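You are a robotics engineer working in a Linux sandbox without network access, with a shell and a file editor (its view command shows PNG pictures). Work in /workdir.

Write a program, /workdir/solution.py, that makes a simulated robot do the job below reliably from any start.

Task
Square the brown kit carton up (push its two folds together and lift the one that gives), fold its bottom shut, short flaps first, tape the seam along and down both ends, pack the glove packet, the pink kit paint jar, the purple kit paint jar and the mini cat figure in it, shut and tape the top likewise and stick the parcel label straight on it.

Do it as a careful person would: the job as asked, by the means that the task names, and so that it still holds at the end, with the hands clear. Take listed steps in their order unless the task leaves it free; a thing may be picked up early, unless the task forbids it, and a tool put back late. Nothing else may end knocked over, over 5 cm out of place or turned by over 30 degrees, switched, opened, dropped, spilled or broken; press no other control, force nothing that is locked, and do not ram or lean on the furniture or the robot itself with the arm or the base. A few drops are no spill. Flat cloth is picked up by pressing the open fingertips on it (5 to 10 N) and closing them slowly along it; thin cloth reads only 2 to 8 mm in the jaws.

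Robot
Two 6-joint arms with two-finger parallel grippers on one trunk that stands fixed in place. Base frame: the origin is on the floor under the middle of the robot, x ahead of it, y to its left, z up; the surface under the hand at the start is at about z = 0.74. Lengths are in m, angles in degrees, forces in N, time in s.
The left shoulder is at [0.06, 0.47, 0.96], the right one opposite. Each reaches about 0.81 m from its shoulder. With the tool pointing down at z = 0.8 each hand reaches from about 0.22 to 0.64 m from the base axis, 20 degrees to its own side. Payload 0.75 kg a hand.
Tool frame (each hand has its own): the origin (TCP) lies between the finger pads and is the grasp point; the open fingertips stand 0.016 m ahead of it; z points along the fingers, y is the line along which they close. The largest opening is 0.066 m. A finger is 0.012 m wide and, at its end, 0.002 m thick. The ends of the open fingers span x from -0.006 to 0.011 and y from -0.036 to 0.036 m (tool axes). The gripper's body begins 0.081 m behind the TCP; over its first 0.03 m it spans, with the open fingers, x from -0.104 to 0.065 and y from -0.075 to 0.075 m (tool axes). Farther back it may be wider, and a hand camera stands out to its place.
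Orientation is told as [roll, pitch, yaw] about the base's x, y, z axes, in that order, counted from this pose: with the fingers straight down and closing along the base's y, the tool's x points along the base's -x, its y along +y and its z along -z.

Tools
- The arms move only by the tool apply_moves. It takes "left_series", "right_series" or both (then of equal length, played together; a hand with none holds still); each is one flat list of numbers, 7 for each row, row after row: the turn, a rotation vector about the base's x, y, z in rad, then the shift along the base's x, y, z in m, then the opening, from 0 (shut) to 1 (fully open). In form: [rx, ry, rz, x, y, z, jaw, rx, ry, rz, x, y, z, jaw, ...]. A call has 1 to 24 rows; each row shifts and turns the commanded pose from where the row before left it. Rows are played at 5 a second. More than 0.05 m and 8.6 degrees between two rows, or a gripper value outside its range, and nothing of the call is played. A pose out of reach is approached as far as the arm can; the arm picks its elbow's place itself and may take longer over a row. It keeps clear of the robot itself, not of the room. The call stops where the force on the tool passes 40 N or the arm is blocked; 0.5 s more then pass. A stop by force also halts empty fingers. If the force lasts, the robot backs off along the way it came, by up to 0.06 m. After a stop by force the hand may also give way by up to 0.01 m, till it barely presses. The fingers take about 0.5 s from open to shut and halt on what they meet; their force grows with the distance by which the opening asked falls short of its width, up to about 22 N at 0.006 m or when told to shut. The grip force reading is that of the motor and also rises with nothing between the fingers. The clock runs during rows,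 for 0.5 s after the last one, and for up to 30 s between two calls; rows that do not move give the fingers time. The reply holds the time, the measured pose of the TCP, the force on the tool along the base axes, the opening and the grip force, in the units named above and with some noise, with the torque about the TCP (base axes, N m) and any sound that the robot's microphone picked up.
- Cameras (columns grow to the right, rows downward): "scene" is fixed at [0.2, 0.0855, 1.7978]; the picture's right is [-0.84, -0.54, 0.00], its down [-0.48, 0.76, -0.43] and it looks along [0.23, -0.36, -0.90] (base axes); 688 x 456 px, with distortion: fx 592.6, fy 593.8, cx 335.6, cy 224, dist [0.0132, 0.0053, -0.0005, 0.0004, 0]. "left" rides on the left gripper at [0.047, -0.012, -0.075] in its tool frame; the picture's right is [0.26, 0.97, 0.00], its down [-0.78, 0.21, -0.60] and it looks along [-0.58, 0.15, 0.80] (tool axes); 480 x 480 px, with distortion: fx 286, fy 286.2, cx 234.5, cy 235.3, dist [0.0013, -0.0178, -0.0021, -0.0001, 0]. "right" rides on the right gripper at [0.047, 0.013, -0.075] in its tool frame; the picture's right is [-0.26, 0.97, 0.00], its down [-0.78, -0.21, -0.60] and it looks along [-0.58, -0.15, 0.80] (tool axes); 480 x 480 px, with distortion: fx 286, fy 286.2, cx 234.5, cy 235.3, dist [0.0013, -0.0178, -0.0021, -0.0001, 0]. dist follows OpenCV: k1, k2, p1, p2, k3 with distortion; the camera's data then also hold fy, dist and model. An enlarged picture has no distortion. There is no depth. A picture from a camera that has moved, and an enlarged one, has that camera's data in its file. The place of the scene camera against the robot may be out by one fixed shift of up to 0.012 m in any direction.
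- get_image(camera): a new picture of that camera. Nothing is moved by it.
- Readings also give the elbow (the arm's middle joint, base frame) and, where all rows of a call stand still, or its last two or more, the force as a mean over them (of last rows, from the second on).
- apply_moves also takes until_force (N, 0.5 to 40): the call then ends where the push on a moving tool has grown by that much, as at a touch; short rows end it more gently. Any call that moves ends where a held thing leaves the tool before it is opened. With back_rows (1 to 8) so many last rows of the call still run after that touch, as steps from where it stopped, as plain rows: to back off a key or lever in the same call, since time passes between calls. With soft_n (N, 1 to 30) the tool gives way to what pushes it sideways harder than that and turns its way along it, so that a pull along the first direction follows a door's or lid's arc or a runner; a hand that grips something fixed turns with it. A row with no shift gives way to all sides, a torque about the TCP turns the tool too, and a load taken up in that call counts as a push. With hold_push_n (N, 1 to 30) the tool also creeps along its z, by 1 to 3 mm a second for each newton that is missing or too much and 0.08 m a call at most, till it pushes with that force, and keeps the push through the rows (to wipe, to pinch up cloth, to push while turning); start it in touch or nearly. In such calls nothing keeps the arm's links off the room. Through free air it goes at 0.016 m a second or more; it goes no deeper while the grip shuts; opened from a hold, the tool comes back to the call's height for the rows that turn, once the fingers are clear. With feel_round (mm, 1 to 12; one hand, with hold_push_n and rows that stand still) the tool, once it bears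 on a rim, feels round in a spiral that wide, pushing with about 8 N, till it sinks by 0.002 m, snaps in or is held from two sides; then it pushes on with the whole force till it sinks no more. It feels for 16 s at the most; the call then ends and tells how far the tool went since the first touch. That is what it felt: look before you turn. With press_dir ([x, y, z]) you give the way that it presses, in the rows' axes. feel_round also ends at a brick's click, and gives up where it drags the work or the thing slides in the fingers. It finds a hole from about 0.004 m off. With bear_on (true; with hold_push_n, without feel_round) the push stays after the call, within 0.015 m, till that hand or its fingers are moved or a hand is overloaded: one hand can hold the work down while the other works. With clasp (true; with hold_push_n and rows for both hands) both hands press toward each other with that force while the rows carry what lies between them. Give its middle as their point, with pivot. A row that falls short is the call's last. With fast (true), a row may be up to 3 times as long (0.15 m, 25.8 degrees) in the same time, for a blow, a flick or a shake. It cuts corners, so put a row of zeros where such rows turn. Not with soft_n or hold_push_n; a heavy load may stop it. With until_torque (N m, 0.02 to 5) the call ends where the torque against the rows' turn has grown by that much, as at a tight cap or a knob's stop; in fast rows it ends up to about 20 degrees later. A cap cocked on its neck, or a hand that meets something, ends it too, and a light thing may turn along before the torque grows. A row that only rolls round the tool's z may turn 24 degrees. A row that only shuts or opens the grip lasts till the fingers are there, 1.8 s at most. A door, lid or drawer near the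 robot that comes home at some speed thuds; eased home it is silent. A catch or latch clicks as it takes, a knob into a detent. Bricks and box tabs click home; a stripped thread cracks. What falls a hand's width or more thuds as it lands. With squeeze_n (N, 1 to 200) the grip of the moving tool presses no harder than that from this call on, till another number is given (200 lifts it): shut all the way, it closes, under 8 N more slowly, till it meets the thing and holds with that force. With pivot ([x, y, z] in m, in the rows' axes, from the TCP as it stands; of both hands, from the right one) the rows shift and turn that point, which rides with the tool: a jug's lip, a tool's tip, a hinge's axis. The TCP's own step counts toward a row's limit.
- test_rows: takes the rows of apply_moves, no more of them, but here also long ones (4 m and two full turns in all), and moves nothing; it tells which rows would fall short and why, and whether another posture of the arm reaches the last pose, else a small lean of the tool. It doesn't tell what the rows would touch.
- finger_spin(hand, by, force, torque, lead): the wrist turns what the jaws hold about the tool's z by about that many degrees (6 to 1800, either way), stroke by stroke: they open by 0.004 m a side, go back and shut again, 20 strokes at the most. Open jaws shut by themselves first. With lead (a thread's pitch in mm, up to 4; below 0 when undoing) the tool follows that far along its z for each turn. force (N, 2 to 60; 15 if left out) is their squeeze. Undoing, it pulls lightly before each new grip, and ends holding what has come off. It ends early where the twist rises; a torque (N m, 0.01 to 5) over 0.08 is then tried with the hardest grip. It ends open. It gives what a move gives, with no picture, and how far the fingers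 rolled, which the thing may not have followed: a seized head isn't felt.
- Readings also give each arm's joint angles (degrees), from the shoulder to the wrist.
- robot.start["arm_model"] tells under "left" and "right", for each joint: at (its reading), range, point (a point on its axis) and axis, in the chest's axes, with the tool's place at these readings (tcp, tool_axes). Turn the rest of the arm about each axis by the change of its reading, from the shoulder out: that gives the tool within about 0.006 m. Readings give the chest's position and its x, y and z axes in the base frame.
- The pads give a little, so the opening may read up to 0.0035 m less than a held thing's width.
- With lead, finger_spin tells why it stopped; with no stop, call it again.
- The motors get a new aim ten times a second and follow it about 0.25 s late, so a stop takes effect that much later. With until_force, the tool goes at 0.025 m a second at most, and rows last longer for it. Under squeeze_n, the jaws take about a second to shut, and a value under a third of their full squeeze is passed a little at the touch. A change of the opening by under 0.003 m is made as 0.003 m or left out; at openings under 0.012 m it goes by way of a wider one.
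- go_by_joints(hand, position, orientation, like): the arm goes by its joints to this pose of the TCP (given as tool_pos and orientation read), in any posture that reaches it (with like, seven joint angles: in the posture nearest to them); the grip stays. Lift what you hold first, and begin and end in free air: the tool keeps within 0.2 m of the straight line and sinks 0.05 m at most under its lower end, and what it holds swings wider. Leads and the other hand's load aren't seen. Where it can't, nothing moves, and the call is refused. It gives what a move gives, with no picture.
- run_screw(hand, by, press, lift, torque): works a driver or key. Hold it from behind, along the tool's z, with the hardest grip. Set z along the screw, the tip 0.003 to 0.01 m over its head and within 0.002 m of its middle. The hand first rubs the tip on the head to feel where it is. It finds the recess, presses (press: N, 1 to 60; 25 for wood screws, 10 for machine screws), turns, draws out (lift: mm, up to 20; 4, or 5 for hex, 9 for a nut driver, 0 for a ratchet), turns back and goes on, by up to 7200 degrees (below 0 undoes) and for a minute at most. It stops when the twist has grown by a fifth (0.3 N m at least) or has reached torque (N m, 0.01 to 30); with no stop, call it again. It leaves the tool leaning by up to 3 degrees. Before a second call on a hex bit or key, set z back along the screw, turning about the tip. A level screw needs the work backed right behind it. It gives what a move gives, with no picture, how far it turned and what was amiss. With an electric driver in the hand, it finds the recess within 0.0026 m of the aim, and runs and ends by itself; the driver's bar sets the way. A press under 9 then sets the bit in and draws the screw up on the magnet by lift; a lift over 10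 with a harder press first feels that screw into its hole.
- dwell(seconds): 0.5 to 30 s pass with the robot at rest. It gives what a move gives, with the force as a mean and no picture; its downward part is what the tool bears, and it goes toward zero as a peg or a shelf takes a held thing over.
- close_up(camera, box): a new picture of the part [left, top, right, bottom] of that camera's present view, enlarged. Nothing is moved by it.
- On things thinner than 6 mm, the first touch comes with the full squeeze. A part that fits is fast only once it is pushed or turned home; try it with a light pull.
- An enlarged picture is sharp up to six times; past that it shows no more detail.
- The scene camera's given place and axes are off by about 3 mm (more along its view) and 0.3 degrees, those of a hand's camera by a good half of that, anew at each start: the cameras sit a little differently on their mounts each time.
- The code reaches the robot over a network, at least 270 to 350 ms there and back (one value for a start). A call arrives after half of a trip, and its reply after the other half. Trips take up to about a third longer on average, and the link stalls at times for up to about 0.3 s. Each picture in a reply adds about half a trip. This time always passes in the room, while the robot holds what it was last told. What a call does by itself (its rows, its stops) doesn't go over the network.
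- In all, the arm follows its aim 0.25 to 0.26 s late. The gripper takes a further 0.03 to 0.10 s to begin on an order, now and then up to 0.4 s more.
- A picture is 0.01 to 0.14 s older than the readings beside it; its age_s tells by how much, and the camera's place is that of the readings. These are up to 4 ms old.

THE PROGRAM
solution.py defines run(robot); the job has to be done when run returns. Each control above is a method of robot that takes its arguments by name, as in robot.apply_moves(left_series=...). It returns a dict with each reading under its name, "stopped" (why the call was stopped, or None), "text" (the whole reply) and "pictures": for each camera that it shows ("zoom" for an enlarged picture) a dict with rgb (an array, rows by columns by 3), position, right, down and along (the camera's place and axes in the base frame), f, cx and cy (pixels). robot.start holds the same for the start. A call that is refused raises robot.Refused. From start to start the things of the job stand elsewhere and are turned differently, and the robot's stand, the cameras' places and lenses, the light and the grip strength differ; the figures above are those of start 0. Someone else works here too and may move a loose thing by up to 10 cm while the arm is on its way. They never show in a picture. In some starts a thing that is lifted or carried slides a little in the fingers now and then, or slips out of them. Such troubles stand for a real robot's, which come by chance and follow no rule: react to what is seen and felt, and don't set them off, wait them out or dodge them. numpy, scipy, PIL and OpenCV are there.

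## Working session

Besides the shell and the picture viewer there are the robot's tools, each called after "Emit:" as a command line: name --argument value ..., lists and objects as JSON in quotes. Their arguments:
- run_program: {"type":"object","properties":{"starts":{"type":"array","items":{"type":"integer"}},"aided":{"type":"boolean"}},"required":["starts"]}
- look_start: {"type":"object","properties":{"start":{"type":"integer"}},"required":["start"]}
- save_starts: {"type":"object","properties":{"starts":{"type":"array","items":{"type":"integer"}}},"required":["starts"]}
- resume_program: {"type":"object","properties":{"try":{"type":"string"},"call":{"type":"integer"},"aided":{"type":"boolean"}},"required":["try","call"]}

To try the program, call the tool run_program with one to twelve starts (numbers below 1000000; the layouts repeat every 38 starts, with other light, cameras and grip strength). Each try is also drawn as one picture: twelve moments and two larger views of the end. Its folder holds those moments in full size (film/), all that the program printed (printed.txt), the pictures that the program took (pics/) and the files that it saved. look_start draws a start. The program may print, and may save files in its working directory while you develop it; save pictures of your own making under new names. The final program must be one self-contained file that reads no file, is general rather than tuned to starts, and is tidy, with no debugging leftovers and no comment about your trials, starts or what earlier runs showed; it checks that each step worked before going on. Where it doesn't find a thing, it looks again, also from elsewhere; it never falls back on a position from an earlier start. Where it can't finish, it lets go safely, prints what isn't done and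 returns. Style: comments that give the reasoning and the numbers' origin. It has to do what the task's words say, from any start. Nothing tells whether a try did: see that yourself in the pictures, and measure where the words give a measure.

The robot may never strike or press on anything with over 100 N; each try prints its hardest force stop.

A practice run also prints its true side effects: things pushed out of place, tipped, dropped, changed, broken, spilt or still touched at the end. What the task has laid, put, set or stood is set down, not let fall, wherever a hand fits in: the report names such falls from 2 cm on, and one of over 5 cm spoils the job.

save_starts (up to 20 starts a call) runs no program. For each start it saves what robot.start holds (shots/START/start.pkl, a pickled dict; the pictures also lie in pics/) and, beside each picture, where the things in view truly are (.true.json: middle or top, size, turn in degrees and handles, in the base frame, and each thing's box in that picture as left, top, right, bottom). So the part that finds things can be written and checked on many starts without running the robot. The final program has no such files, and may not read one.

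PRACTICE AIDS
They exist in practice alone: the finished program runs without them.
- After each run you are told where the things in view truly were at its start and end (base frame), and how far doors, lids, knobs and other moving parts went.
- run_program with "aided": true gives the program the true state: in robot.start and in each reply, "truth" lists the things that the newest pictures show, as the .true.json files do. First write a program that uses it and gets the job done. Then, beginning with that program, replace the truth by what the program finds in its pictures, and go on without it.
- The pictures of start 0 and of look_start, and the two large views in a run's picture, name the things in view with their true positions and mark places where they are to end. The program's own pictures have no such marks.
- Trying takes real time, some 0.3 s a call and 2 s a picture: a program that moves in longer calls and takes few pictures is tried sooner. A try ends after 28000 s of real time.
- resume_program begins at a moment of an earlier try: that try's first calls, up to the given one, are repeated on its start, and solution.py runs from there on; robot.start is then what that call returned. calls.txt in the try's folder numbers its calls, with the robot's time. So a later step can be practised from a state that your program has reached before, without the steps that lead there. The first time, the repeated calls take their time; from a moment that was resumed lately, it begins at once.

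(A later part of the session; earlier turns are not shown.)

```bash
cd /workdir; cat src/a_geom.py src/b_motion.py
```

```text
import re
from itertools import chain, product

import cv2
import numpy as np
from scipy import ndimage
from scipy.optimize import least_squares
from scipy.spatial import cKDTree
from scipy.spatial.transform import Rotation

# ---------------------------------------------------------------- geometry
# Poses are 4 x 4 matrices in the base frame; lengths are in m and angles in degrees.

X, Y, Z = np.eye(3)
TABLE = 0.74
HANDS, OTHER = ('left', 'right'), {'left': 'right', 'right': 'left'}
DOWN = np.diag([-1.0, 1.0, -1.0])  # the tool's axes at orientation [0, 0, 0]


class Trouble(Exception):
    """A step can't go on as planned."""


def vec(*a):
    return np.array(a, float)


def norm(v):
    return float(np.linalg.norm(v))


def unit(v):
    return np.asarray(v, float) / norm(v)


def cos(a):
    return np.cos(np.radians(a))


def sin(a):
    return np.sin(np.radians(a))


def tan(a):
    return np.tan(np.radians(a))


def wrap(a, period=360):
    return (a + period / 2) % period - period / 2


def heading(v):
    return float(np.degrees(np.arctan2(v[1], v[0])))


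def rot(axis, angle):
    x, y, z = unit(axis)
    k = np.array([[0, -z, y], [z, 0, -x], [-y, x, 0]])
    return np.eye(3) + sin(angle) * k + (1 - cos(angle)) * k @ k


def spin(v):
    """The rotation of a rotation vector given in degrees."""
    return rot(v, norm(v)) if norm(v) > 1e-12 else np.eye(3)


def pose(p=(0, 0, 0), R=np.eye(3)):
    T = np.eye(4)
    T[:3, :3], T[:3, 3] = R, p
    return T


def inv(T):
    return pose(-T[:3, :3].T @ T[:3, 3], T[:3, :3].T)


def at(T, p):
    return np.asarray(p, float) @ T[:3, :3].T + T[:3, 3]


def shifted(T, d):
    return pose(T[:3, 3] + d, T[:3, :3])


def turned(T, axis, angle, about=None):
    about = T[:3, 3] if about is None else np.asarray(about, float)
    R = rot(axis, angle)
    return pose(about + R @ (T[:3, 3] - about), R @ T[:3, :3])


def tool(p, z, y):
    """The tool at p with its fingers along z, closing as nearly along y as that allows."""
    z = unit(z)
    y = unit(y - z * (z @ y))
    return pose(p, np.column_stack([np.cross(y, z), y, z]))


def fingers(tip, z, y):
    """The same for the point between the fingertips, which is 16 mm ahead of the TCP."""
    T = tool(tip, z, y)
    return shifted(T, -T[:3, :3] @ vec(0.003, 0, 0.016))


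def turn_between(A, B):
    """The rotation vector, in rad about the base's axes, that takes pose A to pose B."""
    return Rotation.from_matrix(B[:3, :3] @ A[:3, :3].T).as_rotvec()


def between(A, B, share):
    R = spin(share * np.degrees(turn_between(A, B))) @ A[:3, :3]
    return pose(A[:3, 3] + share * (B[:3, 3] - A[:3, 3]), R)


# ---------------------------------------------------------------- the arms
# Link lengths and joint ranges are those of robot.start["arm_model"]. Its third joint is
# fixed, which leaves six; the left arm is the mirror image of the right one.

SHOULDER = {'left': vec(0.06, 0.47, 0.96), 'right': vec(0.06, -0.47, 0.96)}
MIRROR = {'left': vec(-1, 1, 1, -1, 1, -1), 'right': np.ones(6)}
UPPER_ARM, FOREARM, HAND = np.hypot(0.3, 0.06), 0.3, 0.2
CRANK = np.degrees(np.arctan2(0.06, 0.3))
LOWEST = vec(-175, -104, 2, -175, -105, -175)
HIGHEST = vec(175, 70, 178, 175, 126, 175)


def links(side, q):
    """The tool's pose, the elbow, the wrist and the six joint axes at the joint angles q."""
    q = q * MIRROR[side]
    waist = rot(Z, q[0])
    elbow = SHOULDER[side] + waist @ rot(Y, q[1] + CRANK)[:, 2] * UPPER_ARM
    fore = waist @ rot(Y, q[1] + q[2])
    wrist = elbow + fore[:, 2] * FOREARM
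    rolled = fore @ rot(Z, q[3])
    R = rolled @ rot(Y, q[4]) @ rot(Z, q[5])
    axes = np.array([Z, waist[:, 1], waist[:, 1], fore[:, 2], rolled[:, 1], R[:, 2]])
    return pose(wrist + R[:, 2] * HAND, R), elbow, wrist, axes * MIRROR[side][:, None]


def fk(side, q):
    return links(side, q)[0]


def ik(side, T, give=1e-6):
    """The joint angles for the tool pose T, or None if the arm would miss it by more than give.
    The wrist is always bent the same way, since rows can't take it through its straight pose."""
    w = T[:3, 3] - HAND * T[:3, 2] - SHOULDER[side]
    out = np.hypot(w[0], w[1])
    c = np.clip((w @ w - UPPER_ARM ** 2 - FOREARM ** 2) / (2 * UPPER_ARM * FOREARM), -1, 0.97)
    lean = heading([w[2], out]) - heading([UPPER_ARM + FOREARM * c, FOREARM * np.sqrt(1 - c * c)])
    lean = min(lean, HIGHEST[1] + CRANK - 1e-6)
    fore = vec(w[2] - UPPER_ARM * cos(lean), out - UPPER_ARM * sin(lean))
    pitch = heading(fore) % 360
    M = (rot(Z, heading(w)) @ rot(Y, pitch)).T @ T[:3, :3]
    wrist = heading(M[:, 2]), np.degrees(np.arccos(np.clip(M[2, 2], -1, 1))), heading([-M[2, 0], M[2, 1]])
    q = vec(heading(w), lean - CRANK, pitch - lean + CRANK, *wrist) * MIRROR[side]
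    return q if abs(norm(fore) - FOREARM) < give and (q >= LOWEST).all() and (q <= HIGHEST).all() else None


# ---------------------------------------------------------------- room to move
# The hand is taken as points on a few solids, measured in the scene camera's pictures and
# checked against the gripper's given size. Everything else is taken as boxes.


def solid(near, far, step=0.009):
    """Points on the skin between two rectangles (z, x from, x to, y from, y to) across the tool."""
    points = []
    count = int(abs(near[0] - far[0]) / step) + 2
    for k, (z, x0, x1, y0, y1) in enumerate(np.linspace(near, far, count)):
        xs, ys = (np.linspace(a, b, int(abs(b - a) / step) + 2) for a, b in ((x0, x1), (y0, y1)))
        points += [(x, y, z) for x in xs for y in ys if k in (0, count - 1) or x in (x0, x1) or y in (y0, y1)]
    return np.array(points)


FINGER = np.vstack([solid((0.016, -0.0015, 0.008, 0, 0.002), (-0.04, -0.023, 0.022, 0, 0.022)),
                    solid((-0.048, -0.023, 0.022, 0, 0.023), (-0.081, -0.022, 0.014, 0, 0.028), 0.014)])
PALM = np.vstack([solid((-0.081, -0.028, 0.01, -0.075, 0.075), (-0.106, -0.028, 0.01, -0.075, 0.075), 0.012),
                  solid((-0.083, -0.035, 0.02, -0.03, 0.03), (-0.2, -0.025, 0.025, -0.03, 0.03), 0.018),
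                  solid((-0.097, -0.104, -0.075, -0.022, 0.022), (-0.135, -0.095, -0.03, -0.022, 0.022), 0.014)])
LENS = solid((-0.072, 0.043, 0.06, 0.005, 0.024), (-0.092, 0.04, 0.065, 0.005, 0.024), 0.01)
LINK_RADIUS = 0.045


def hand_points(side, width):
    """The gripper in the tool's frame, with the fingers that far apart."""
    finger = FINGER + Y * width / 2
    return np.vstack([finger, finger * vec(1, -1, 1), PALM, LENS * vec(1, 1 if side == 'right' else -1, 1)])


def link_points(side, q):
    """Points along the middle of the upper arm and the forearm."""
    _, elbow, wrist, _ = links(side, q)
    return np.vstack([np.linspace(SHOULDER[side], elbow, 7), np.linspace(elbow, wrist, 10)])


def gap(points, boxes):
    """The least distance from the points to boxes given as (pose, size); below 0 inside one."""
    least = 0.1
    middle = points.mean(0)
    spread = np.sqrt(((points - middle) ** 2).sum(1).max())
    for T, size in boxes:
        half = np.asarray(size) / 2
        if (np.abs((middle - T[:3, 3]) @ T[:3, :3]) - half).max() - spread < least:
            d = np.abs((points - T[:3, 3]) @ T[:3, :3]) - half
            d = d[d.max(1) < max(least, 0)]
            if len(d):
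                least = min(least, (np.linalg.norm(np.maximum(d, 0), axis=1) + np.minimum(d.max(1), 0)).min())
    return least


def slack(side, q):
    """How far an arm is from stretching, from its joints' ends and from a straight wrist, where
    it would have to whirl. One degree counts as 2 mm."""
    stretch = norm(links(side, q)[2] - SHOULDER[side])
    return min(0.595 - stretch, 0.002 * min(np.minimum(q - LOWEST, HIGHEST - q).min(), q[4] - 8))


# The table, at its largest, and the arms' platform.
FURNITURE = [(pose((0.65, 0, TABLE - 0.1)), (1.0, 3.0, 0.2)), (pose((-0.04, 0, 0.635)), (0.446, 1.3, 0.4))]


class Room:
    """What one arm has to keep clear of: the furniture, some boxes and the other arm."""

    def __init__(self, arm, other, boxes, width, beside=None):
        self.arm, self.boxes = arm, FURNITURE + list(boxes)
        self.points = np.vstack([hand_points(arm.side, width), arm.load])
        track = [other.aim] if beside is None else [other.joints_for(T) for T in beside]
        points = np.vstack([hand_points(other.side, other.width), other.load])
        self.hand = cKDTree(np.vstack([at(other.true_pose(q), points) for q in track]))
        self.limb = cKDTree(np.vstack([link_points(other.side, q + other.zero) for q in track]))

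    def clearance(self, q):
        points = at(self.arm.true_pose(q), self.points)
        limb = link_points(self.arm.side, q + self.arm.zero)
        near = lambda tree, some: tree.query(some, distance_upper_bound=0.15)[0].min()
        # Both arms may be out of place, so they keep 8 mm more from each other than from things.
        arms = min(near(self.hand, points[::4]), near(self.limb, limb) - 2 * LINK_RADIUS,
                   min(near(self.limb, points[::4]), near(self.hand, limb)) - LINK_RADIUS) - 0.008
        return min(arms, gap(points, self.boxes), gap(limb[4:], self.boxes) - LINK_RADIUS)

    def route(self, start, goal):
        """Joint angles to pass on the way, found by growing a random tree from either end."""
        ends = [(q, self.clearance(q)) for q in (start, goal)]

        def free(a, b):
            count = int(np.abs(b - a).max() / 2.5) + 2
            for k in sorted(range(1, count + 1), key=lambda k: -(k & -k)):
                q = a + (b - a) * k / count
                # 25 mm in the open, less where the way begins or ends close to something.
                need = min([0.025] + [had - 0.003 + 0.001 * np.abs(q - end).max() for end, had in ends])
                if self.clearance(q) < need:
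                    return False
            return True

        if free(start, goal):
            return [goal]
        random = np.random.default_rng(0)
        trees = [[start]], [[goal]]
        for n in range(400):
            scatter = min(6 + n / 4, 35)
            via = start + (goal - start) * random.uniform(-0.1, 1.1)
            via = via + scatter * (random.normal(size=6) * vec(0.6, 0.6, 0.6, 1, 1, 1) - vec(0, 0.6, 0, 0, 0, 0))
            via = np.clip(via, np.maximum(LOWEST, vec(-175, -80, 20, -175, 12, -175)), HIGHEST - 5)
            if self.clearance(via) < 0.025:
                continue
            joined = []
            for tree in trees:
                nearest = sorted(tree[1:], key=lambda way: np.abs(way[-1] - via).sum())[:2]
                joined.append(next((way for way in tree[:1] + nearest if free(way[-1], via)), None))
            if all(way is not None for way in joined):
                return joined[0][1:] + [via] + joined[1][::-1]
            for tree, way in zip(trees, joined):
                if way is not None:
                    tree.append(way + [via])
        raise Trouble(f'the {self.arm.side} hand finds no free way')


# ---------------------------------------------------------------- moving
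# A soft joint rests short of its command by its friction and sags under the arm's weight.
# Both are added to the command beforehand. The figures, in degrees, are fits of commanded
# against read joint angles; the sag's are per metre of lever of the elbow, wrist and TCP.

FRICTION = vec(0.2, 1.03, 0.48, 0.32, 0.26, 0.27)
SAG = np.array([[0, 0, 0], [1.66, 0.88, 1.53], [0, 1.55, -0.48], [0, 0, 3.25], [0, 0, 0.9], [0, 0, 0]])
OPENING = 0.066
HOME = {'left': tool((0.28, 0.27, 1.03), -Z, rot(Z, -30) @ Y), 'right': tool((0.28, -0.42, 1.03), -Z, Y)}


class Arm:
    def __init__(self, side, reading):
        self.side = side
        self.zero = np.zeros(6)  # true minus read joint angles
        self.base = np.eye(4)  # takes the shoulder from its nominal place to its true one
        self.bias = np.zeros(6)  # tracking error that friction and sag don't explain
        self.way = np.zeros(6)  # the way each joint last moved, -1 to 1
        self.jaw = 1.0
        self.load = np.zeros((0, 3))  # points on what the hand holds, in the tool's frame
        self.read(reading)
        self.restart()

    def read(self, reading):
        get = lambda name: np.array(reading[self.side + '_' + name], float)
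        R = Rotation.from_euler('xyz', get('orientation'), degrees=True).as_matrix() @ DOWN
        self.read_pose = pose(get('tool_pos'), R)
        self.q = np.delete(get('joint angles'), 2)
        self.force = get('wrist_force')
        self.width = float(get('grip_width'))

    def restart(self):
        """After a stop the robot's own aim lies where the tool is."""
        self.sent, self.aim = self.read_pose, self.q

    def true_pose(self, q):
        return self.base @ fk(self.side, q + self.zero)

    @property
    def tcp(self):
        return self.true_pose(self.q)

    @property
    def goal(self):
        return self.true_pose(self.aim)

    @property
    def lag(self):
        """How far the tool is held off its goal."""
        return self.tcp[:3, 3] - self.goal[:3, 3]

    @property
    def stiffness(self):
        """In N/m, for a push from below; the shoulder gives most, at about 150 N m/rad."""
        return 150 / norm((self.goal[:3, 3] - SHOULDER[self.side])[:2]) ** 2

    def joints_for(self, T, give=1e-6):
        q = ik(self.side, inv(self.base) @ T, give)
        return None if q is None else q - self.zero

    def sag(self, q):
        T, elbow, wrist, axes = links(self.side, q)
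        pivots = np.array([SHOULDER[self.side]] * 2 + [elbow] + [wrist] * 3)
        levers = [-np.cross(axes, p - pivots)[:, 2] for p in (elbow, wrist, T[:3, 3])]
        return (SAG * np.transpose(levers)).sum(1)

    def command(self, q):
        """The pose to ask for so that the joints go on from their last aim to q."""
        self.way = np.clip(self.way + (q - self.aim) / 0.15, -1, 1)
        self.aim = q
        return fk(self.side, q + FRICTION * self.way - self.sag(q) - self.bias)


class Body:
    def __init__(self, robot):
        self.robot = robot
        self.heard = []
        self.arms = {side: Arm(side, robot.start) for side in HANDS}
        self.left, self.right = self.arms['left'], self.arms['right']

    def call(self, name, **arguments):
        reply = getattr(self.robot, name)(**arguments)
        self.heard += re.findall('rip|snap|thud', ' '.join(re.findall('heard:.*', reply['text'])))
        if 'left_tool_pos' in reply:
            for arm in self.arms.values():
                arm.read(reply)
        return reply

    def play(self, tracks, jaws=None, rest=0, **options):
        """Plays lists of joint angles, one row each, and tells whether they ran to their end."""
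        for side, jaw in (jaws or {}).items():
            self.arms[side].jaw = float(np.clip(jaw / OPENING, 0, 1))
        arms = [self.arms[side] for side in HANDS if side in tracks or side in (jaws or {})]
        count = max([len(track) for track in tracks.values()] + [1])
        rows = []
        for i in range(count):
            poses = [arm.command(tracks[arm.side][i]) if arm.side in tracks else arm.sent for arm in arms]
            steps = [np.r_[turn_between(arm.sent, T), T[:3, 3] - arm.sent[:3, 3]] for arm, T in zip(arms, poses)]
            parts = int(max(max(norm(s[:3]) / 0.148, norm(s[3:]) / 0.049) for s in steps)) + 1
            rows += [[s / parts for s in steps]] * parts
            for arm, T in zip(arms, poses):
                arm.sent = T
        rows += [[np.zeros(6)] * len(arms)] * rest
        for first in range(0, len(rows), 24):
            series = {arm.side + '_series': [float(a) for row in rows[first:first + 24] for a in (*row[k], arm.jaw)]
                      for k, arm in enumerate(arms)}
            reply = self.call('apply_moves', **series, **options)
            if reply['stopped'] or 'out of reach' in reply['text']:
                for arm in arms:
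                    arm.restart()
                    if not reply['stopped']:  # the rows ended early, but the aim still bears the arm
                        arm.sent = arm.command(arm.q)
                return False
        return True

    def move(self, paths, speed=0.15, turn=35, **options):
        """Moves the tools in step along straight lines through the poses of their paths."""
        paths = {side: [path] if isinstance(path, np.ndarray) else path for side, path in paths.items()}
        last = {side: self.arms[side].goal for side in paths}
        tracks = {side: [self.arms[side].aim] for side in paths}
        for poses in zip(*paths.values()):
            ends = dict(zip(paths, poses))
            seconds = max(max(norm(T[:3, 3] - last[side][:3, 3]) / speed,
                              np.degrees(norm(turn_between(last[side], T))) / turn) for side, T in ends.items())
            count = max(1, int(np.ceil(5 * seconds - 0.01)))
            for side, T in ends.items():
                for i in range(count):
                    q = self.arms[side].joints_for(between(last[side], T, (i + 1) / count), 0.01)
                    if q is None or np.abs(q - tracks[side][-1]).max() > 60:
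                        raise Trouble(f'the {side} hand cannot reach {np.round(T[:3, 3], 2)}')
                    tracks[side].append(q)
            last = ends
        return self.play({side: track[1:] for side, track in tracks.items()}, **options)

    def swing(self, side, stations, **options):
        """Moves by straight lines in joint space."""
        track = [self.arms[side].aim]
        self.arms[side].bias = np.zeros(6)  # it holds for one posture only
        for q in stations:
            way = [fk(side, p) for p in np.linspace(track[-1], q, 9)]
            length = max(norm(B[:3, 3] - A[:3, 3]) / 0.042 for A, B in zip(way, way[1:]))
            turn = max(norm(turn_between(A, B)) / 0.135 for A, B in zip(way, way[1:]))
            count = int(max(8 * length, 8 * turn, np.abs(q - track[-1]).max() / 10)) + 1
            track += list(np.linspace(track[-1], q, count + 1)[1:])
        return self.play({side: track[1:]}, **options)

    def room(self, side, boxes, width=None, beside=None):
        arm = self.arms[side]
        return Room(arm, self.arms[OTHER[side]], boxes, arm.width if width is None else width, beside)

    def travel(self, side, T, boxes, width=None):
        """Takes a hand through free air to T, round these boxes, and sets its opening on the way."""
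        arm = self.arms[side]
        goal = arm.joints_for(T, 0.005)
        if goal is None:
            raise Trouble(f'the {side} hand cannot reach {np.round(T[:3, 3], 2)}')
        stations = self.room(side, boxes, max(arm.width, width or 0)).route(arm.aim, goal)
        return self.swing(side, stations, jaws=None if width is None else {side: width})

    def rate(self, side, paths, boxes, width=0.0, beside=None, enough=0.03):
        """The room and reach left by the best of these paths, each a list of poses, and its index.
        The arm must also be able to aim 35 mm below the last pose, as it does to press."""
        arm, room = self.arms[side], self.room(side, boxes, width, beside)
        ranked = []
        for index, path in enumerate(paths):
            track = [arm.joints_for(T) for T in path + [shifted(path[-1], -0.035 * Z)]]
            if all(q is not None for q in track) and np.abs(np.diff(track, axis=0)).max() < 90:
                del track[-1]
                reach = min(slack(side, q + arm.zero) for q in track)
                # Among paths with equal room, those that are easily reached come first.
                bonus = 0.1 * min(reach, 0.06) - 2e-5 * np.abs(track[0] - arm.aim).sum()
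                ranked.append((min(reach, enough), bonus, index, track))
        best, choice = -1, (-1, None)
        for score, bonus, index, track in sorted(ranked, key=lambda r: -r[0] - r[1]):
            for q in track[::-1]:
                if score + bonus > best:
                    score = min(score, room.clearance(q))
            if score + bonus > best:
                best, choice = score + bonus, (score, index)
        return choice

    def best(self, side, make, options, boxes, width=0.0, beside=None, steps=()):
        """The option for which make gives the path with the most room. Where that is under 15 mm,
        the option's numbers are then varied by these steps for as long as it helps."""
        room, way = -1, None
        for _ in range(8):
            options = list(options)
            more, index = self.rate(side, [make(*option) for option in options], boxes, width, beside)
            if more < room + 0.0003:
                break
            room, way = more, options[index]
            options = [np.add(way, change) for change in product(*[{-step, 0, step} for step in steps]) if steps and room < 0.015]
        if room < 0:
            raise Trouble(f'the {side} hand has no room')
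        return way

    def jump(self, side, q):
        """Goes by the robot's own planner, if that agrees; it also makes the aim known exactly."""
        arm = self.arms[side]
        before = arm.aim
        T = arm.command(q)
        angles = Rotation.from_matrix(T[:3, :3] @ DOWN).as_euler('xyz', degrees=True)
        try:
            self.call('go_by_joints', hand=side, position=T[:3, 3].tolist(), orientation=angles.tolist(),
                      like=np.insert(q, 2, 0).tolist())
        except self.robot.Refused:
            arm.aim = before
            return False
        arm.sent = T
        return True

    def settle(self, *sides, within=0.002, tries=3):
        """Takes out what is left of the tracking error. The tools have to be free of contact."""
        for _ in range(tries):
            arms = [self.arms[side] for side in sides]
            arms = [arm for arm in arms if norm(arm.lag) > within or norm(turn_between(arm.tcp, arm.goal)) > 0.02]
            if not arms:
                return
            for arm in arms:
                error = arm.q - arm.aim
                off = np.abs(error) > 0.12
                arm.bias = np.clip(arm.bias + off * error * np.where(error * arm.way < 0, 1, 0.7), -4, 4)
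                arm.way = np.where(off, -np.sign(error), arm.way)
            self.play({arm.side: [arm.aim] for arm in arms})

    def trace(self, paths, most=0.012, speed=0.05):
        """Follows paths under a light load: each step adds what the tool fell short by in the
        one before, up to a limit, so that the force stays small where something is in the way."""
        extra = {side: np.zeros(3) for side in paths}
        for poses in zip(*paths.values()):
            if not self.move({side: shifted(T, extra[side]) for side, T in zip(paths, poses)}, speed=speed):
                return False
            for side, T in zip(paths, poses):
                extra[side] = extra[side] + 0.8 * (T[:3, 3] - self.arms[side].tcp[:3, 3])
                extra[side] *= min(1, most / max(norm(extra[side]), 1e-9))
        return True

    def grip(self, side, width, **options):
        return self.play({}, jaws={side: width}, **options)

    def shift(self, side, by, **options):
        return self.move({side: shifted(self.arms[side].goal, by)}, **options)

    def back_off(self, *sides, by=0.04):
        """Goes up and back, which needs less reach than straight up."""
        goals = {side: self.arms[side].goal for side in sides}
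        self.move({side: shifted(T, by * unit(Z - T[:3, 2])) for side, T in goals.items()}, speed=0.1)

    def lower(self, sides, force=3.5, most=0.045):
        """Goes down in small steps until each hand bears with about that force."""
        arms = [self.arms[side] for side in sides]
        wanted = {arm: arm.lag[2] + max(force / arm.stiffness, 0.0025) for arm in arms}
        floor = {arm: arm.goal[2, 3] - most for arm in arms}
        while arms:
            steps = {arm: np.clip(wanted[arm] - arm.lag[2] + 0.0005, 0.002, 0.012) for arm in arms}
            if not self.move({arm.side: shifted(arm.goal, -steps[arm] * Z) for arm in arms}, speed=0.04):
                return
            arms = [arm for arm in arms if arm.lag[2] < wanted[arm] and arm.goal[2, 3] > floor[arm]]
```

```bash
cd /workdir; cat src/d_carton.py src/g_fold.py src/h_pack.py
```

```text
# ---------------------------------------------------------------- the carton
# Sizes between the creases, which lie on the inner faces of the board.

LENGTH, WIDTH, HEIGHT, FLAP, BOARD = 0.22, 0.15, 0.102, 0.076, 0.0035
SIDES = {'near': (X, LENGTH, WIDTH), 'far': (-X, LENGTH, WIDTH), 'left': (-Y, WIDTH, LENGTH), 'right': (Y, WIDTH, LENGTH)}

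# The rim's height when the carton stands on its unfolded top flaps, and on its shut bottom.
UPSIDE_DOWN, UPRIGHT = TABLE + 0.177, TABLE + HEIGHT + BOARD

# The flat carton's frame lies on the table in the middle of the fold that gives way last, with x
# toward the other fold and y toward the top flaps. Its outline was fitted to close-ups.
FLAT_LENGTH, FLAT_HALF, FLAT_TOP = LENGTH + WIDTH, 0.1265, 0.0122
FLAT = [('brown', 0.5, rectangle(0.02, FLAT_LENGTH - 0.02, -0.105, 0.105, 0.01, 0.02)),
        ('brown', 0.5, border(0.002, FLAT_LENGTH - 0.002, -0.125, 0.125, 0.01, -0.012, 0.006)),
        ('brown', -0.6, border(0.002, FLAT_LENGTH - 0.002, -0.125, 0.125, 0.01, 0.012, 0.006))]


def flat_edges():
    """The edges of the four uppermost flaps; those on the short wall slope up to the slot."""
    edges = []
    for sign in (-1, 1):
        for x0, x1, half, z0, z1 in ((0.0033, WIDTH - 0.0033, 0.123, 0.007, FLAT_TOP),
                                     (WIDTH + 0.0033, FLAT_LENGTH - 0.0033, FLAT_HALF, FLAT_TOP, FLAT_TOP)):
            corners = [vec(x, sign * y, z) for x, y, z in ((x1, 0.057, z1), (x1, half, z1), (x0, half, z0), (x0, 0.057, z0))]
            corners = corners[::sign]
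            edges += zip(corners, corners[1:])
    return edge_points(edges)


class Tube:
    """The carton as it lies in the flat one's frame, with its short walls raised by an angle."""

    names = 'under', 'upper', 'lifted', 'following'

    def __init__(self, frame, angle=2.0):
        self.frame, self.angle = frame, angle

    def on_wall(self, angle, radius, along):
        """A point on the outside of the short wall that is lifted."""
        return at(self.frame, vec(LENGTH, along, BOARD) + rot(Y, -angle) @ vec(radius, 0, -BOARD))

    def as_box(self):
        """The same carton with its bottom flaps, which point toward -y, taken as the upper ones."""
        middle = vec(LENGTH / 2, FLAP - FLAT_HALF, BOARD) + rot(Y, -self.angle)[:, 0] * WIDTH / 2
        return Box(self.frame @ pose(middle, np.column_stack([-X, -Z, -Y])), 90 - self.angle)

    def parts(self, without=()):
        """The walls, each with its flaps, as boxes."""
        raised, foot = rot(Y, -self.angle), BOARD * Z
        walls = ((foot, np.eye(3), LENGTH, -1), (foot + WIDTH * raised[:, 0], np.eye(3), LENGTH, 1),
                 (foot + LENGTH * X, raised, WIDTH, -1), (foot, raised, WIDTH, 1))
        return [(self.frame @ pose(start + R @ vec(span / 2, 0, out * BOARD / 2), R), (span, 2 * FLAT_HALF, BOARD))
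                for name, (start, R, span, out) in zip(self.names, walls) if name not in without]


class Box:
    """The carton as it stands. Its frame lies in the middle between the creases of the long
    upper flaps; x runs along the seam, from the far end to the near one, and z is up."""

    def __init__(self, frame, skew=0.0):
        self.frame, self.skew = frame, skew  # skew: by how much the short walls are turned off square
        self.flaps = dict.fromkeys(SIDES, 0.0)  # 0 is upright, 90 is shut

    def hinge(self, name, angle):
        """A flap's frame: x along its crease, y out of its outer face, z to its free edge."""
        out, span, _ = SIDES[name]
        slanted = rot(Z, -self.skew) @ out
        # The short flaps are creased one board lower, so that the long ones lie on them.
        middle, out = (out * span / 2 - Z * BOARD, slanted) if span == LENGTH else (slanted * span / 2, out)
        along = np.cross(out, Z)
        return self.frame @ pose(middle, rot(along, angle) @ np.column_stack([along, out, Z]))

    def on_flap(self, name, angle, radius, along=0.0, off=0.0):
        return at(self.hinge(name, angle), (along, BOARD + off, radius))

    def parts(self, without=()):
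        """The walls and flaps as boxes, for the check of room."""
        boxes = []
        for name, (_, _, breadth) in SIDES.items():
            crease = self.hinge(name, 0)
            height = (crease[2, 3] if self.frame[2, 2] > 0.9 else UPSIDE_DOWN) - TABLE
            boxes.append((crease @ pose((0, BOARD / 2, -height / 2)), (breadth, BOARD, height)))
            if name not in without:
                middle = pose((0, BOARD / 2, FLAP / 2))
                boxes.append((self.hinge(name, self.flaps[name]) @ middle, (breadth - 2 * BOARD, BOARD, FLAP)))
        return boxes


# ---------------------------------------------------------------- folding
# A crease springs back by up to 58 degrees. A short flap therefore stays shut only if it has
# been pressed far into the carton; the long ones can't be, and are held until they are taped.

LONG = {'left': 'left', 'right': 'right'}  # which hand takes which flap
SHORT = {'left': 'near', 'right': 'far'}


class Folder(Eyes):
    def pinch(self, side, name, later=(), leans=(0, 12, -12, 24, -24, 34, -34, 44, -44)):
        """Takes a flap from above, in a way that allows the carton these later poses."""
        hinge = self.box.hinge(name, self.box.flaps[name])

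        def path(lean, tilt, sign):
            T = hinge @ fingers((0, BOARD / 2, 0.044), -Z + tan(lean) * X - tan(tilt) * Y, sign * Y)
            return [shifted(T, 0.05 * hinge[:3, 2]), T] + [K @ inv(self.box.frame) @ T for K in later]

        # The carton moves with the hand, so only the first two poses have to keep clear of it.
        options = [way for way in product(leans, (0, 12), (1, -1))
                   if self.rate(side, [path(*way)], self.things(), beside=[HOME[OTHER[side]]])[0] > 0.004]
        above, T = path(*self.best(side, lambda *way: path(*way)[:2], options, self.around([name]), 0.04))[:2]
        self.travel(side, above, self.around(), 0.04)
        self.settle(side)
        self.move({side: T}, speed=0.08)
        self.grip(side, 0, rest=2, squeeze_n=200)

    def let_go(self, *sides):
        self.play({}, jaws=dict.fromkeys(sides, 0.04), rest=1)
        self.back_off(*sides, by=0.055)

    def drag(self, sides, stations):
        """Slides the carton through these poses by the flaps that are pinched."""
        frames = [self.box.frame] + list(stations)
        frames = [between(A, B, k / 3) for A, B in zip(frames, frames[1:]) for k in range(1, 4)]
        holds = {side: inv(self.box.frame) @ self.arms[side].goal for side in sides}
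        self.move({side: [K @ hold for K in frames] for side, hold in holds.items()}, speed=0.07, turn=25)
        self.box.frame = frames[-1]

    def slide(self, spots, goal):
        """Slides the carton to the goal under fingertips that press on these spots of its top.
        Only their ends grip well, so they lean by 18 degrees at the most."""
        frames = [between(self.box.frame, goal, k / 4) for k in range(5)]
        middle, paths = np.mean(list(spots.values()), 0), {}
        for side, spot in spots.items():
            outward = unit((spot - at(inv(frames[2]), SHOULDER[side])) * vec(1, 1, 0))
            holds = [fingers(spot, outward * sin(lean) - Z * cos(lean), rot(Z, turn) @ X)
                     for lean in (0, 10, 18) for turn in range(0, 360, 30)]
            # The hand is widest toward its -x, which is kept away from the other hand.
            holds = [(hold,) for hold in holds if hold[:3, 0] @ (middle - spot) >= 0]
            hold, = self.best(side, lambda hold: [shifted(K @ hold, 0.03 * Z) for K in frames[::2]], holds, self.around())
            paths[side] = [K @ hold for K in frames]
        for side, path in paths.items():
            self.travel(side, shifted(path[0], 0.03 * Z), self.around(), 0)
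        self.move({side: shifted(path[0], 0.006 * Z) for side, path in paths.items()})
        self.settle(*spots)
        self.lower(spots, 4.5, 0.03)
        paths = {side: [shifted(T, Z * (self.arms[side].goal - path[0])[2, 3]) for T in path[1:]] for side, path in paths.items()}
        self.move(paths, speed=0.05, turn=20)
        self.move({side: shifted(path[-1], -self.arms[side].lag * vec(1, 1, 0)) for side, path in paths.items()}, speed=0.05)
        self.move({side: shifted(path[-1], 0.045 * Z) for side, path in paths.items()}, speed=0.08)
        self.box.frame = goal

    def shift_box(self, stations):
        """With a short flap in either hand the carton follows exactly, also when it is full."""
        for side, name in SHORT.items():
            self.pinch(side, name, stations)
        self.drag(HANDS, stations)
        self.let_go(*HANDS)
        self.find_box()

    def bend(self, flaps, angles, radius, leans, along=0 * X, inside=False, leeway=0.0):
        """Turns flaps through these angles with shut fingers and holds them till the creases set.

        A fingertip doesn't slide on the board, so it follows the arc of one point of the flap.
        leans gives how far the finger leans outward at the first and at the last angle."""
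        axes, paths, starts = self.box.frame[:3, :3], {}, {}
        for side, name in flaps.items():
            out = SIDES[name][0]

            def poses(more, aside, turn, beside, some=angles[::3] + angles[-1:]):
                path = []
                for angle in some:
                    share = np.clip((angle - angles[0]) / (angles[-1] - angles[0]) * 1.4 - 0.4, 0, 1)
                    lean = leans[0] + more + share * (leans[1] - leans[0] - more)
                    tip = self.box.on_flap(name, angle, radius, np.cross(out, Z) @ along + leeway * np.tanh(beside), -BOARD * inside)
                    down = Z + out * tan(lean) + np.cross(out, Z) * tan(aside)
                    path.append(fingers(tip, -axes @ down, axes @ rot(Z, turn) @ X))
                return path

            def clear(*way):
                # Where the flap hangs outward, the finger comes from beside its free edge.
                hang = 0 if inside else (FLAP - radius) * sin(max(-angles[0], 0)) * 1.6
                normal = self.box.hinge(name, max(angles[0], 0))[:3, 1]
                return shifted(poses(*way, angles[:1])[0], normal * (-0.025 if inside else 0.03 + hang))

            options = product((0, 10), (0, 15, -15, 30, -30, 40, -40), range(0, 360, 45), [0])
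            way = self.best(side, lambda *way: [clear(*way)] + poses(*way), options,
                            self.around(flaps.values()), 0, paths.get('left'), (0, 4, 10, 0.3))
            paths[side], starts[side] = poses(*way, angles), clear(*way)
        for side in flaps:
            self.travel(side, starts[side], self.around(), 0)
        self.settle(*flaps)
        self.trace(paths)
        self.call('dwell', seconds=8)
        rest = np.sign(angles[-1]) * (abs(angles[-1]) - 17) / 1.445  # measured on these creases
        back = [k for k in range(len(angles) - 1) if abs(angles[k] - angles[-1]) < 80][::-2]
        self.move({side: [path[k] for k in back] for side, path in paths.items()}, speed=0.08)
        self.back_off(*flaps, by=0.02)
        self.box.flaps.update(dict.fromkeys(flaps.values(), rest))

    def fold_short(self, side, name, last=157, along=0 * X):
        # The finger leans outward to clear the upright flap's edge, and ends upright inside.
        first = min(self.box.flaps[name] - 5, 60)
        angles = [angle for angle in (0, 15, 30, 42, 54, 64, 72, 80, 88, 100, 115, 130, 142, last) if angle > first - 8]
        self.bend({side: name}, angles, 0.046, (15, -8), along, leeway=0.03 - 0.6 * norm(along))

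    def pin(self, spots, leans, turns, without, beside=None, depth=0.018):
        """Presses the carton on the table with the left fingertip at one of these spots."""
        def place(spot, lean, aside, turn, rise):
            return self.box.frame @ fingers(spot + rise * Z, -(Z - Y * tan(lean) + X * tan(aside)), rot(Z, turn) @ X)

        options = product(spots, leans, (0, 20, 35), turns)
        way = self.best('left', lambda *way: [place(*way, 0.03), place(*way, 0.012)], options, self.around(without), 0, beside)
        self.travel('left', place(*way, 0.03), self.around(), 0)
        self.settle('left')
        self.move({'left': place(*way, -depth)}, speed=0.05)

    def fold_long(self):
        """Both hands push against each other, so the carton stays where it is."""
        first = min(self.box.flaps['left'], self.box.flaps['right'], 0)
        self.bend(LONG, tuple(np.linspace(first, 90, int((90 - first) / 14) + 2)), 0.055, (25 - first / 3, 30), 0.03 * X)

    def splay(self):
        """The hand is wider than the carton, so the long flaps have to hang outward."""
        self.bend(LONG, (0, -20, -40, -60, -80, -98), 0.06, (15, 20), inside=True)


# ---------------------------------------------------------------- packing
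# The short flaps sweep through both ends of the carton when they are pressed in. Only the flat
# packet may lie there; the jars and the cat stand in a row across the middle. The packet goes
# in tilted by 15 degrees, which keeps the hand's rail off the short flap above it.

FLOOR = -HEIGHT - 0.0005  # in the middle; the short flaps raise it by a board at the ends
PLACES = {
    PACKET: [pose((0.046 * end, y, FLOOR + BOARD + 0.0195), rot(Y, -15 * end) @ rot(Z, 90))
             for end in (-1, 1) for y in (0.012, -0.012)],
    PINK: [pose((0, 0.047, FLOOR + 0.025), rot(Z, yaw)) for yaw in (90, 70, 110)],
    PURPLE: [pose((0, -0.047, FLOOR + 0.025), rot(Z, yaw)) for yaw in (90, 70, 110)],
    CAT: [pose((0, 0, FLOOR + 0.0385))]}
# How far over its middle each is held, and the squeeze in N; the packet is of thin card.
HOLDS = {PACKET: (0.013, 7), PINK: (0.019, 14), PURPLE: (0.019, 14), CAT: (0.0275, 10)}
PARKED = 0.17  # the work on the carton stays to the right of this y


class Packer(Folder):
    def plan_carry(self, side, name, goals, exact):
        """The tool's poses at both ends and the goal, for the best way to bring a thing to one of
        these goals; None if there is none. Only the packet has to be gripped in one direction."""
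        frame, size, boxes = self.places[name], SIZES[name], self.around([name])
        yaws = (0, 180) if name == PACKET or name == CAT and exact else range(0, 360, 20)
        picks = [frame @ pose(R=rot(Z, yaw)) for yaw in yaws]
        puts = [goal @ pose(R=rot(Z, yaw)) for goal in goals for yaw in ((0, 180) if exact else range(0, 360, 30))]
        plans = []
        for lean in (0, 8, -8, 16, -16, 24, -24) + (34, -34, 44, -44) * (not exact):
            hold = tool((HOLDS[name][0] + 1e-4 * abs(lean)) * Z, rot(Y, lean) @ -Z, Y)
            rate = lambda frames, rise, width: self.rate(side, [[shifted(K @ hold, rise * Z), K @ hold] for K in frames], boxes, width)
            room, pick = rate(picks, 0.07, OPENING if len(yaws) > 2 else min(size[1] + 0.018, OPENING))
            if room > 0.003:
                room_there, put = rate(puts, 0.1, size[1] + 0.008)
                if room_there > 0.003:
                    goal = puts[put] @ inv(picks[pick]) @ frame
                    plans.append((min(room, room_there, 0.0095) - 1e-4 * abs(lean), picks[pick] @ hold, puts[put] @ hold, goal))
                    if min(room, room_there) >= 0.0095:
                        break
        return max(plans, key=lambda plan: plan[0])[1:] if plans else None

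    def descend(self, side, T, speed=0.08):
        """Goes straight to T from a settled pose, and tells whether nothing was in the way."""
        free = self.move({side: T}, speed=speed) and norm(self.arms[side].lag) < 0.009
        if free:
            self.settle(side, tries=2)
        return free

    def pick(self, side, name, T):
        """Takes a thing with the tool at T, as corrected by a last look, and tells whether it has it."""
        arm, size = self.arms[side], SIZES[name]
        self.travel(side, shifted(T, 0.07 * Z), self.around(), OPENING if size[1] > 0.04 else 0.056)
        self.settle(side)
        correction = self.check_place(side, name)
        if correction is None:
            return False
        T = correction @ T
        self.move({side: shifted(T, 0.045 * Z)})
        self.settle(side)
        if self.descend(side, T):
            self.grip(side, 0, rest=3, squeeze_n=HOLDS[name][1])
            if abs(arm.width - size[1]) < 0.011 and self.shift(side, 0.07 * Z) and arm.width > 0.02:
                arm.load = at(inv(T) @ self.places.pop(name), box_points(size))
                return True
        self.release(side, OPENING)
        return False

    def release(self, side, width):
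        """The fingers open wide only when they are over the neighbours, before the hand goes up."""
        arm = self.arms[side]
        arm.load = np.zeros((0, 3))
        self.grip(side, min(arm.width + 0.011, width), rest=2)
        self.shift(side, 0.007 * Z)
        self.grip(side, width)
        self.shift(side, 0.11 * Z if arm.goal[2, 3] < 0.83 else 0.03 * Z)

    def carry(self, side, name, plan):
        """Tries to bring a thing to its goal, and tells whether it was set down there."""
        arm, (pick, put, goal) = self.arms[side], plan
        if not self.pick(side, name, pick):
            return False
        held = self.travel(side, shifted(put, (0.115 if self.boxed(goal) else 0.06) * Z), self.around())
        if held:
            self.settle(side)
            held = self.descend(side, shifted(put, 0.01 * Z))
            held = held and self.move({side: shifted(put, -0.001 * Z)}, speed=0.03)
        held = held and arm.width > 0.02
        self.places[name] = standing(*(goal if held else arm.tcp)[:2, 3], TABLE + SIZES[name][2] / 2,
                                     heading(goal[:3, 0]) * (name in (PACKET, CAT)))
        self.release(side, min(max(arm.width, 0.03) + 0.02, OPENING))
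        if not held:
            self.find_again(name)
        return held

    def boxed(self, frame):
        return isinstance(self.box, Box) and (np.abs(at(inv(self.box.frame), frame[:3, 3]))[:2] < (LENGTH / 2, WIDTH / 2)).all()

    def plan_parking(self, side, name):
        """A way to a spot that lies on the table and leaves a finger's room round the thing: on the
        left, or for the right hand in the middle, from where the left one takes it on."""
        xs = np.arange(0.28, 0.61, 0.012)
        xs, ys = (xs, np.arange(0.45, PARKED + 0.005, -0.012)) if side == 'left' else (xs[:9:2], np.arange(0.04, -0.09, -0.02))
        others, reach = self.around([name]), max(SIZES[name][:2]) / 2
        spots = [pose((x, y, TABLE + SIZES[name][2] / 2)) for y in ys for x in xs
                 if min(x - self.front, self.left_edge - y) > reach + 0.014
                 and gap(vec(x, y, TABLE + 0.005)[None], others) > reach + 0.028]
        return self.plan_carry(side, name, spots[:5], False)

    def clear_table(self):
        """Parks the things to pack on the left, out of the carton's way."""
        for _ in range(16):
            names = sorted((name for name in HOLDS if self.places[name][1, 3] < PARKED), key=lambda name: -self.places[name][1, 3])
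            plans = ((side, name, self.plan_parking(side, name)) for side in HANDS for name in (names if side == 'left' else names[::-1]))
            side, name, plan = next((choice for choice in plans if choice[2]), (None,) * 3)
            if not names:
                return
            if plan is None:
                break
            self.carry(side, name, plan)
            if side == 'right' or self.places[name][1, 3] < PARKED:
                self.go_home(side)
        raise Trouble('the table cannot be cleared for the carton')

    def pack(self):
        for name, places in PLACES.items():
            for _ in range(6):
                # What can't be gripped as it has to go in is first put where it can.
                plan = (self.plan_carry('left', name, [self.box.frame @ place for place in places], True)
                        or self.plan_parking('left', name))
                if plan is None:
                    raise Trouble(f'the {name} cannot be put in')
                self.carry('left', name, plan)
                if self.boxed(self.places[name]):
                    break
            else:
                raise Trouble(f'the {name} does not stay in the fingers')
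            del self.places[name]
```

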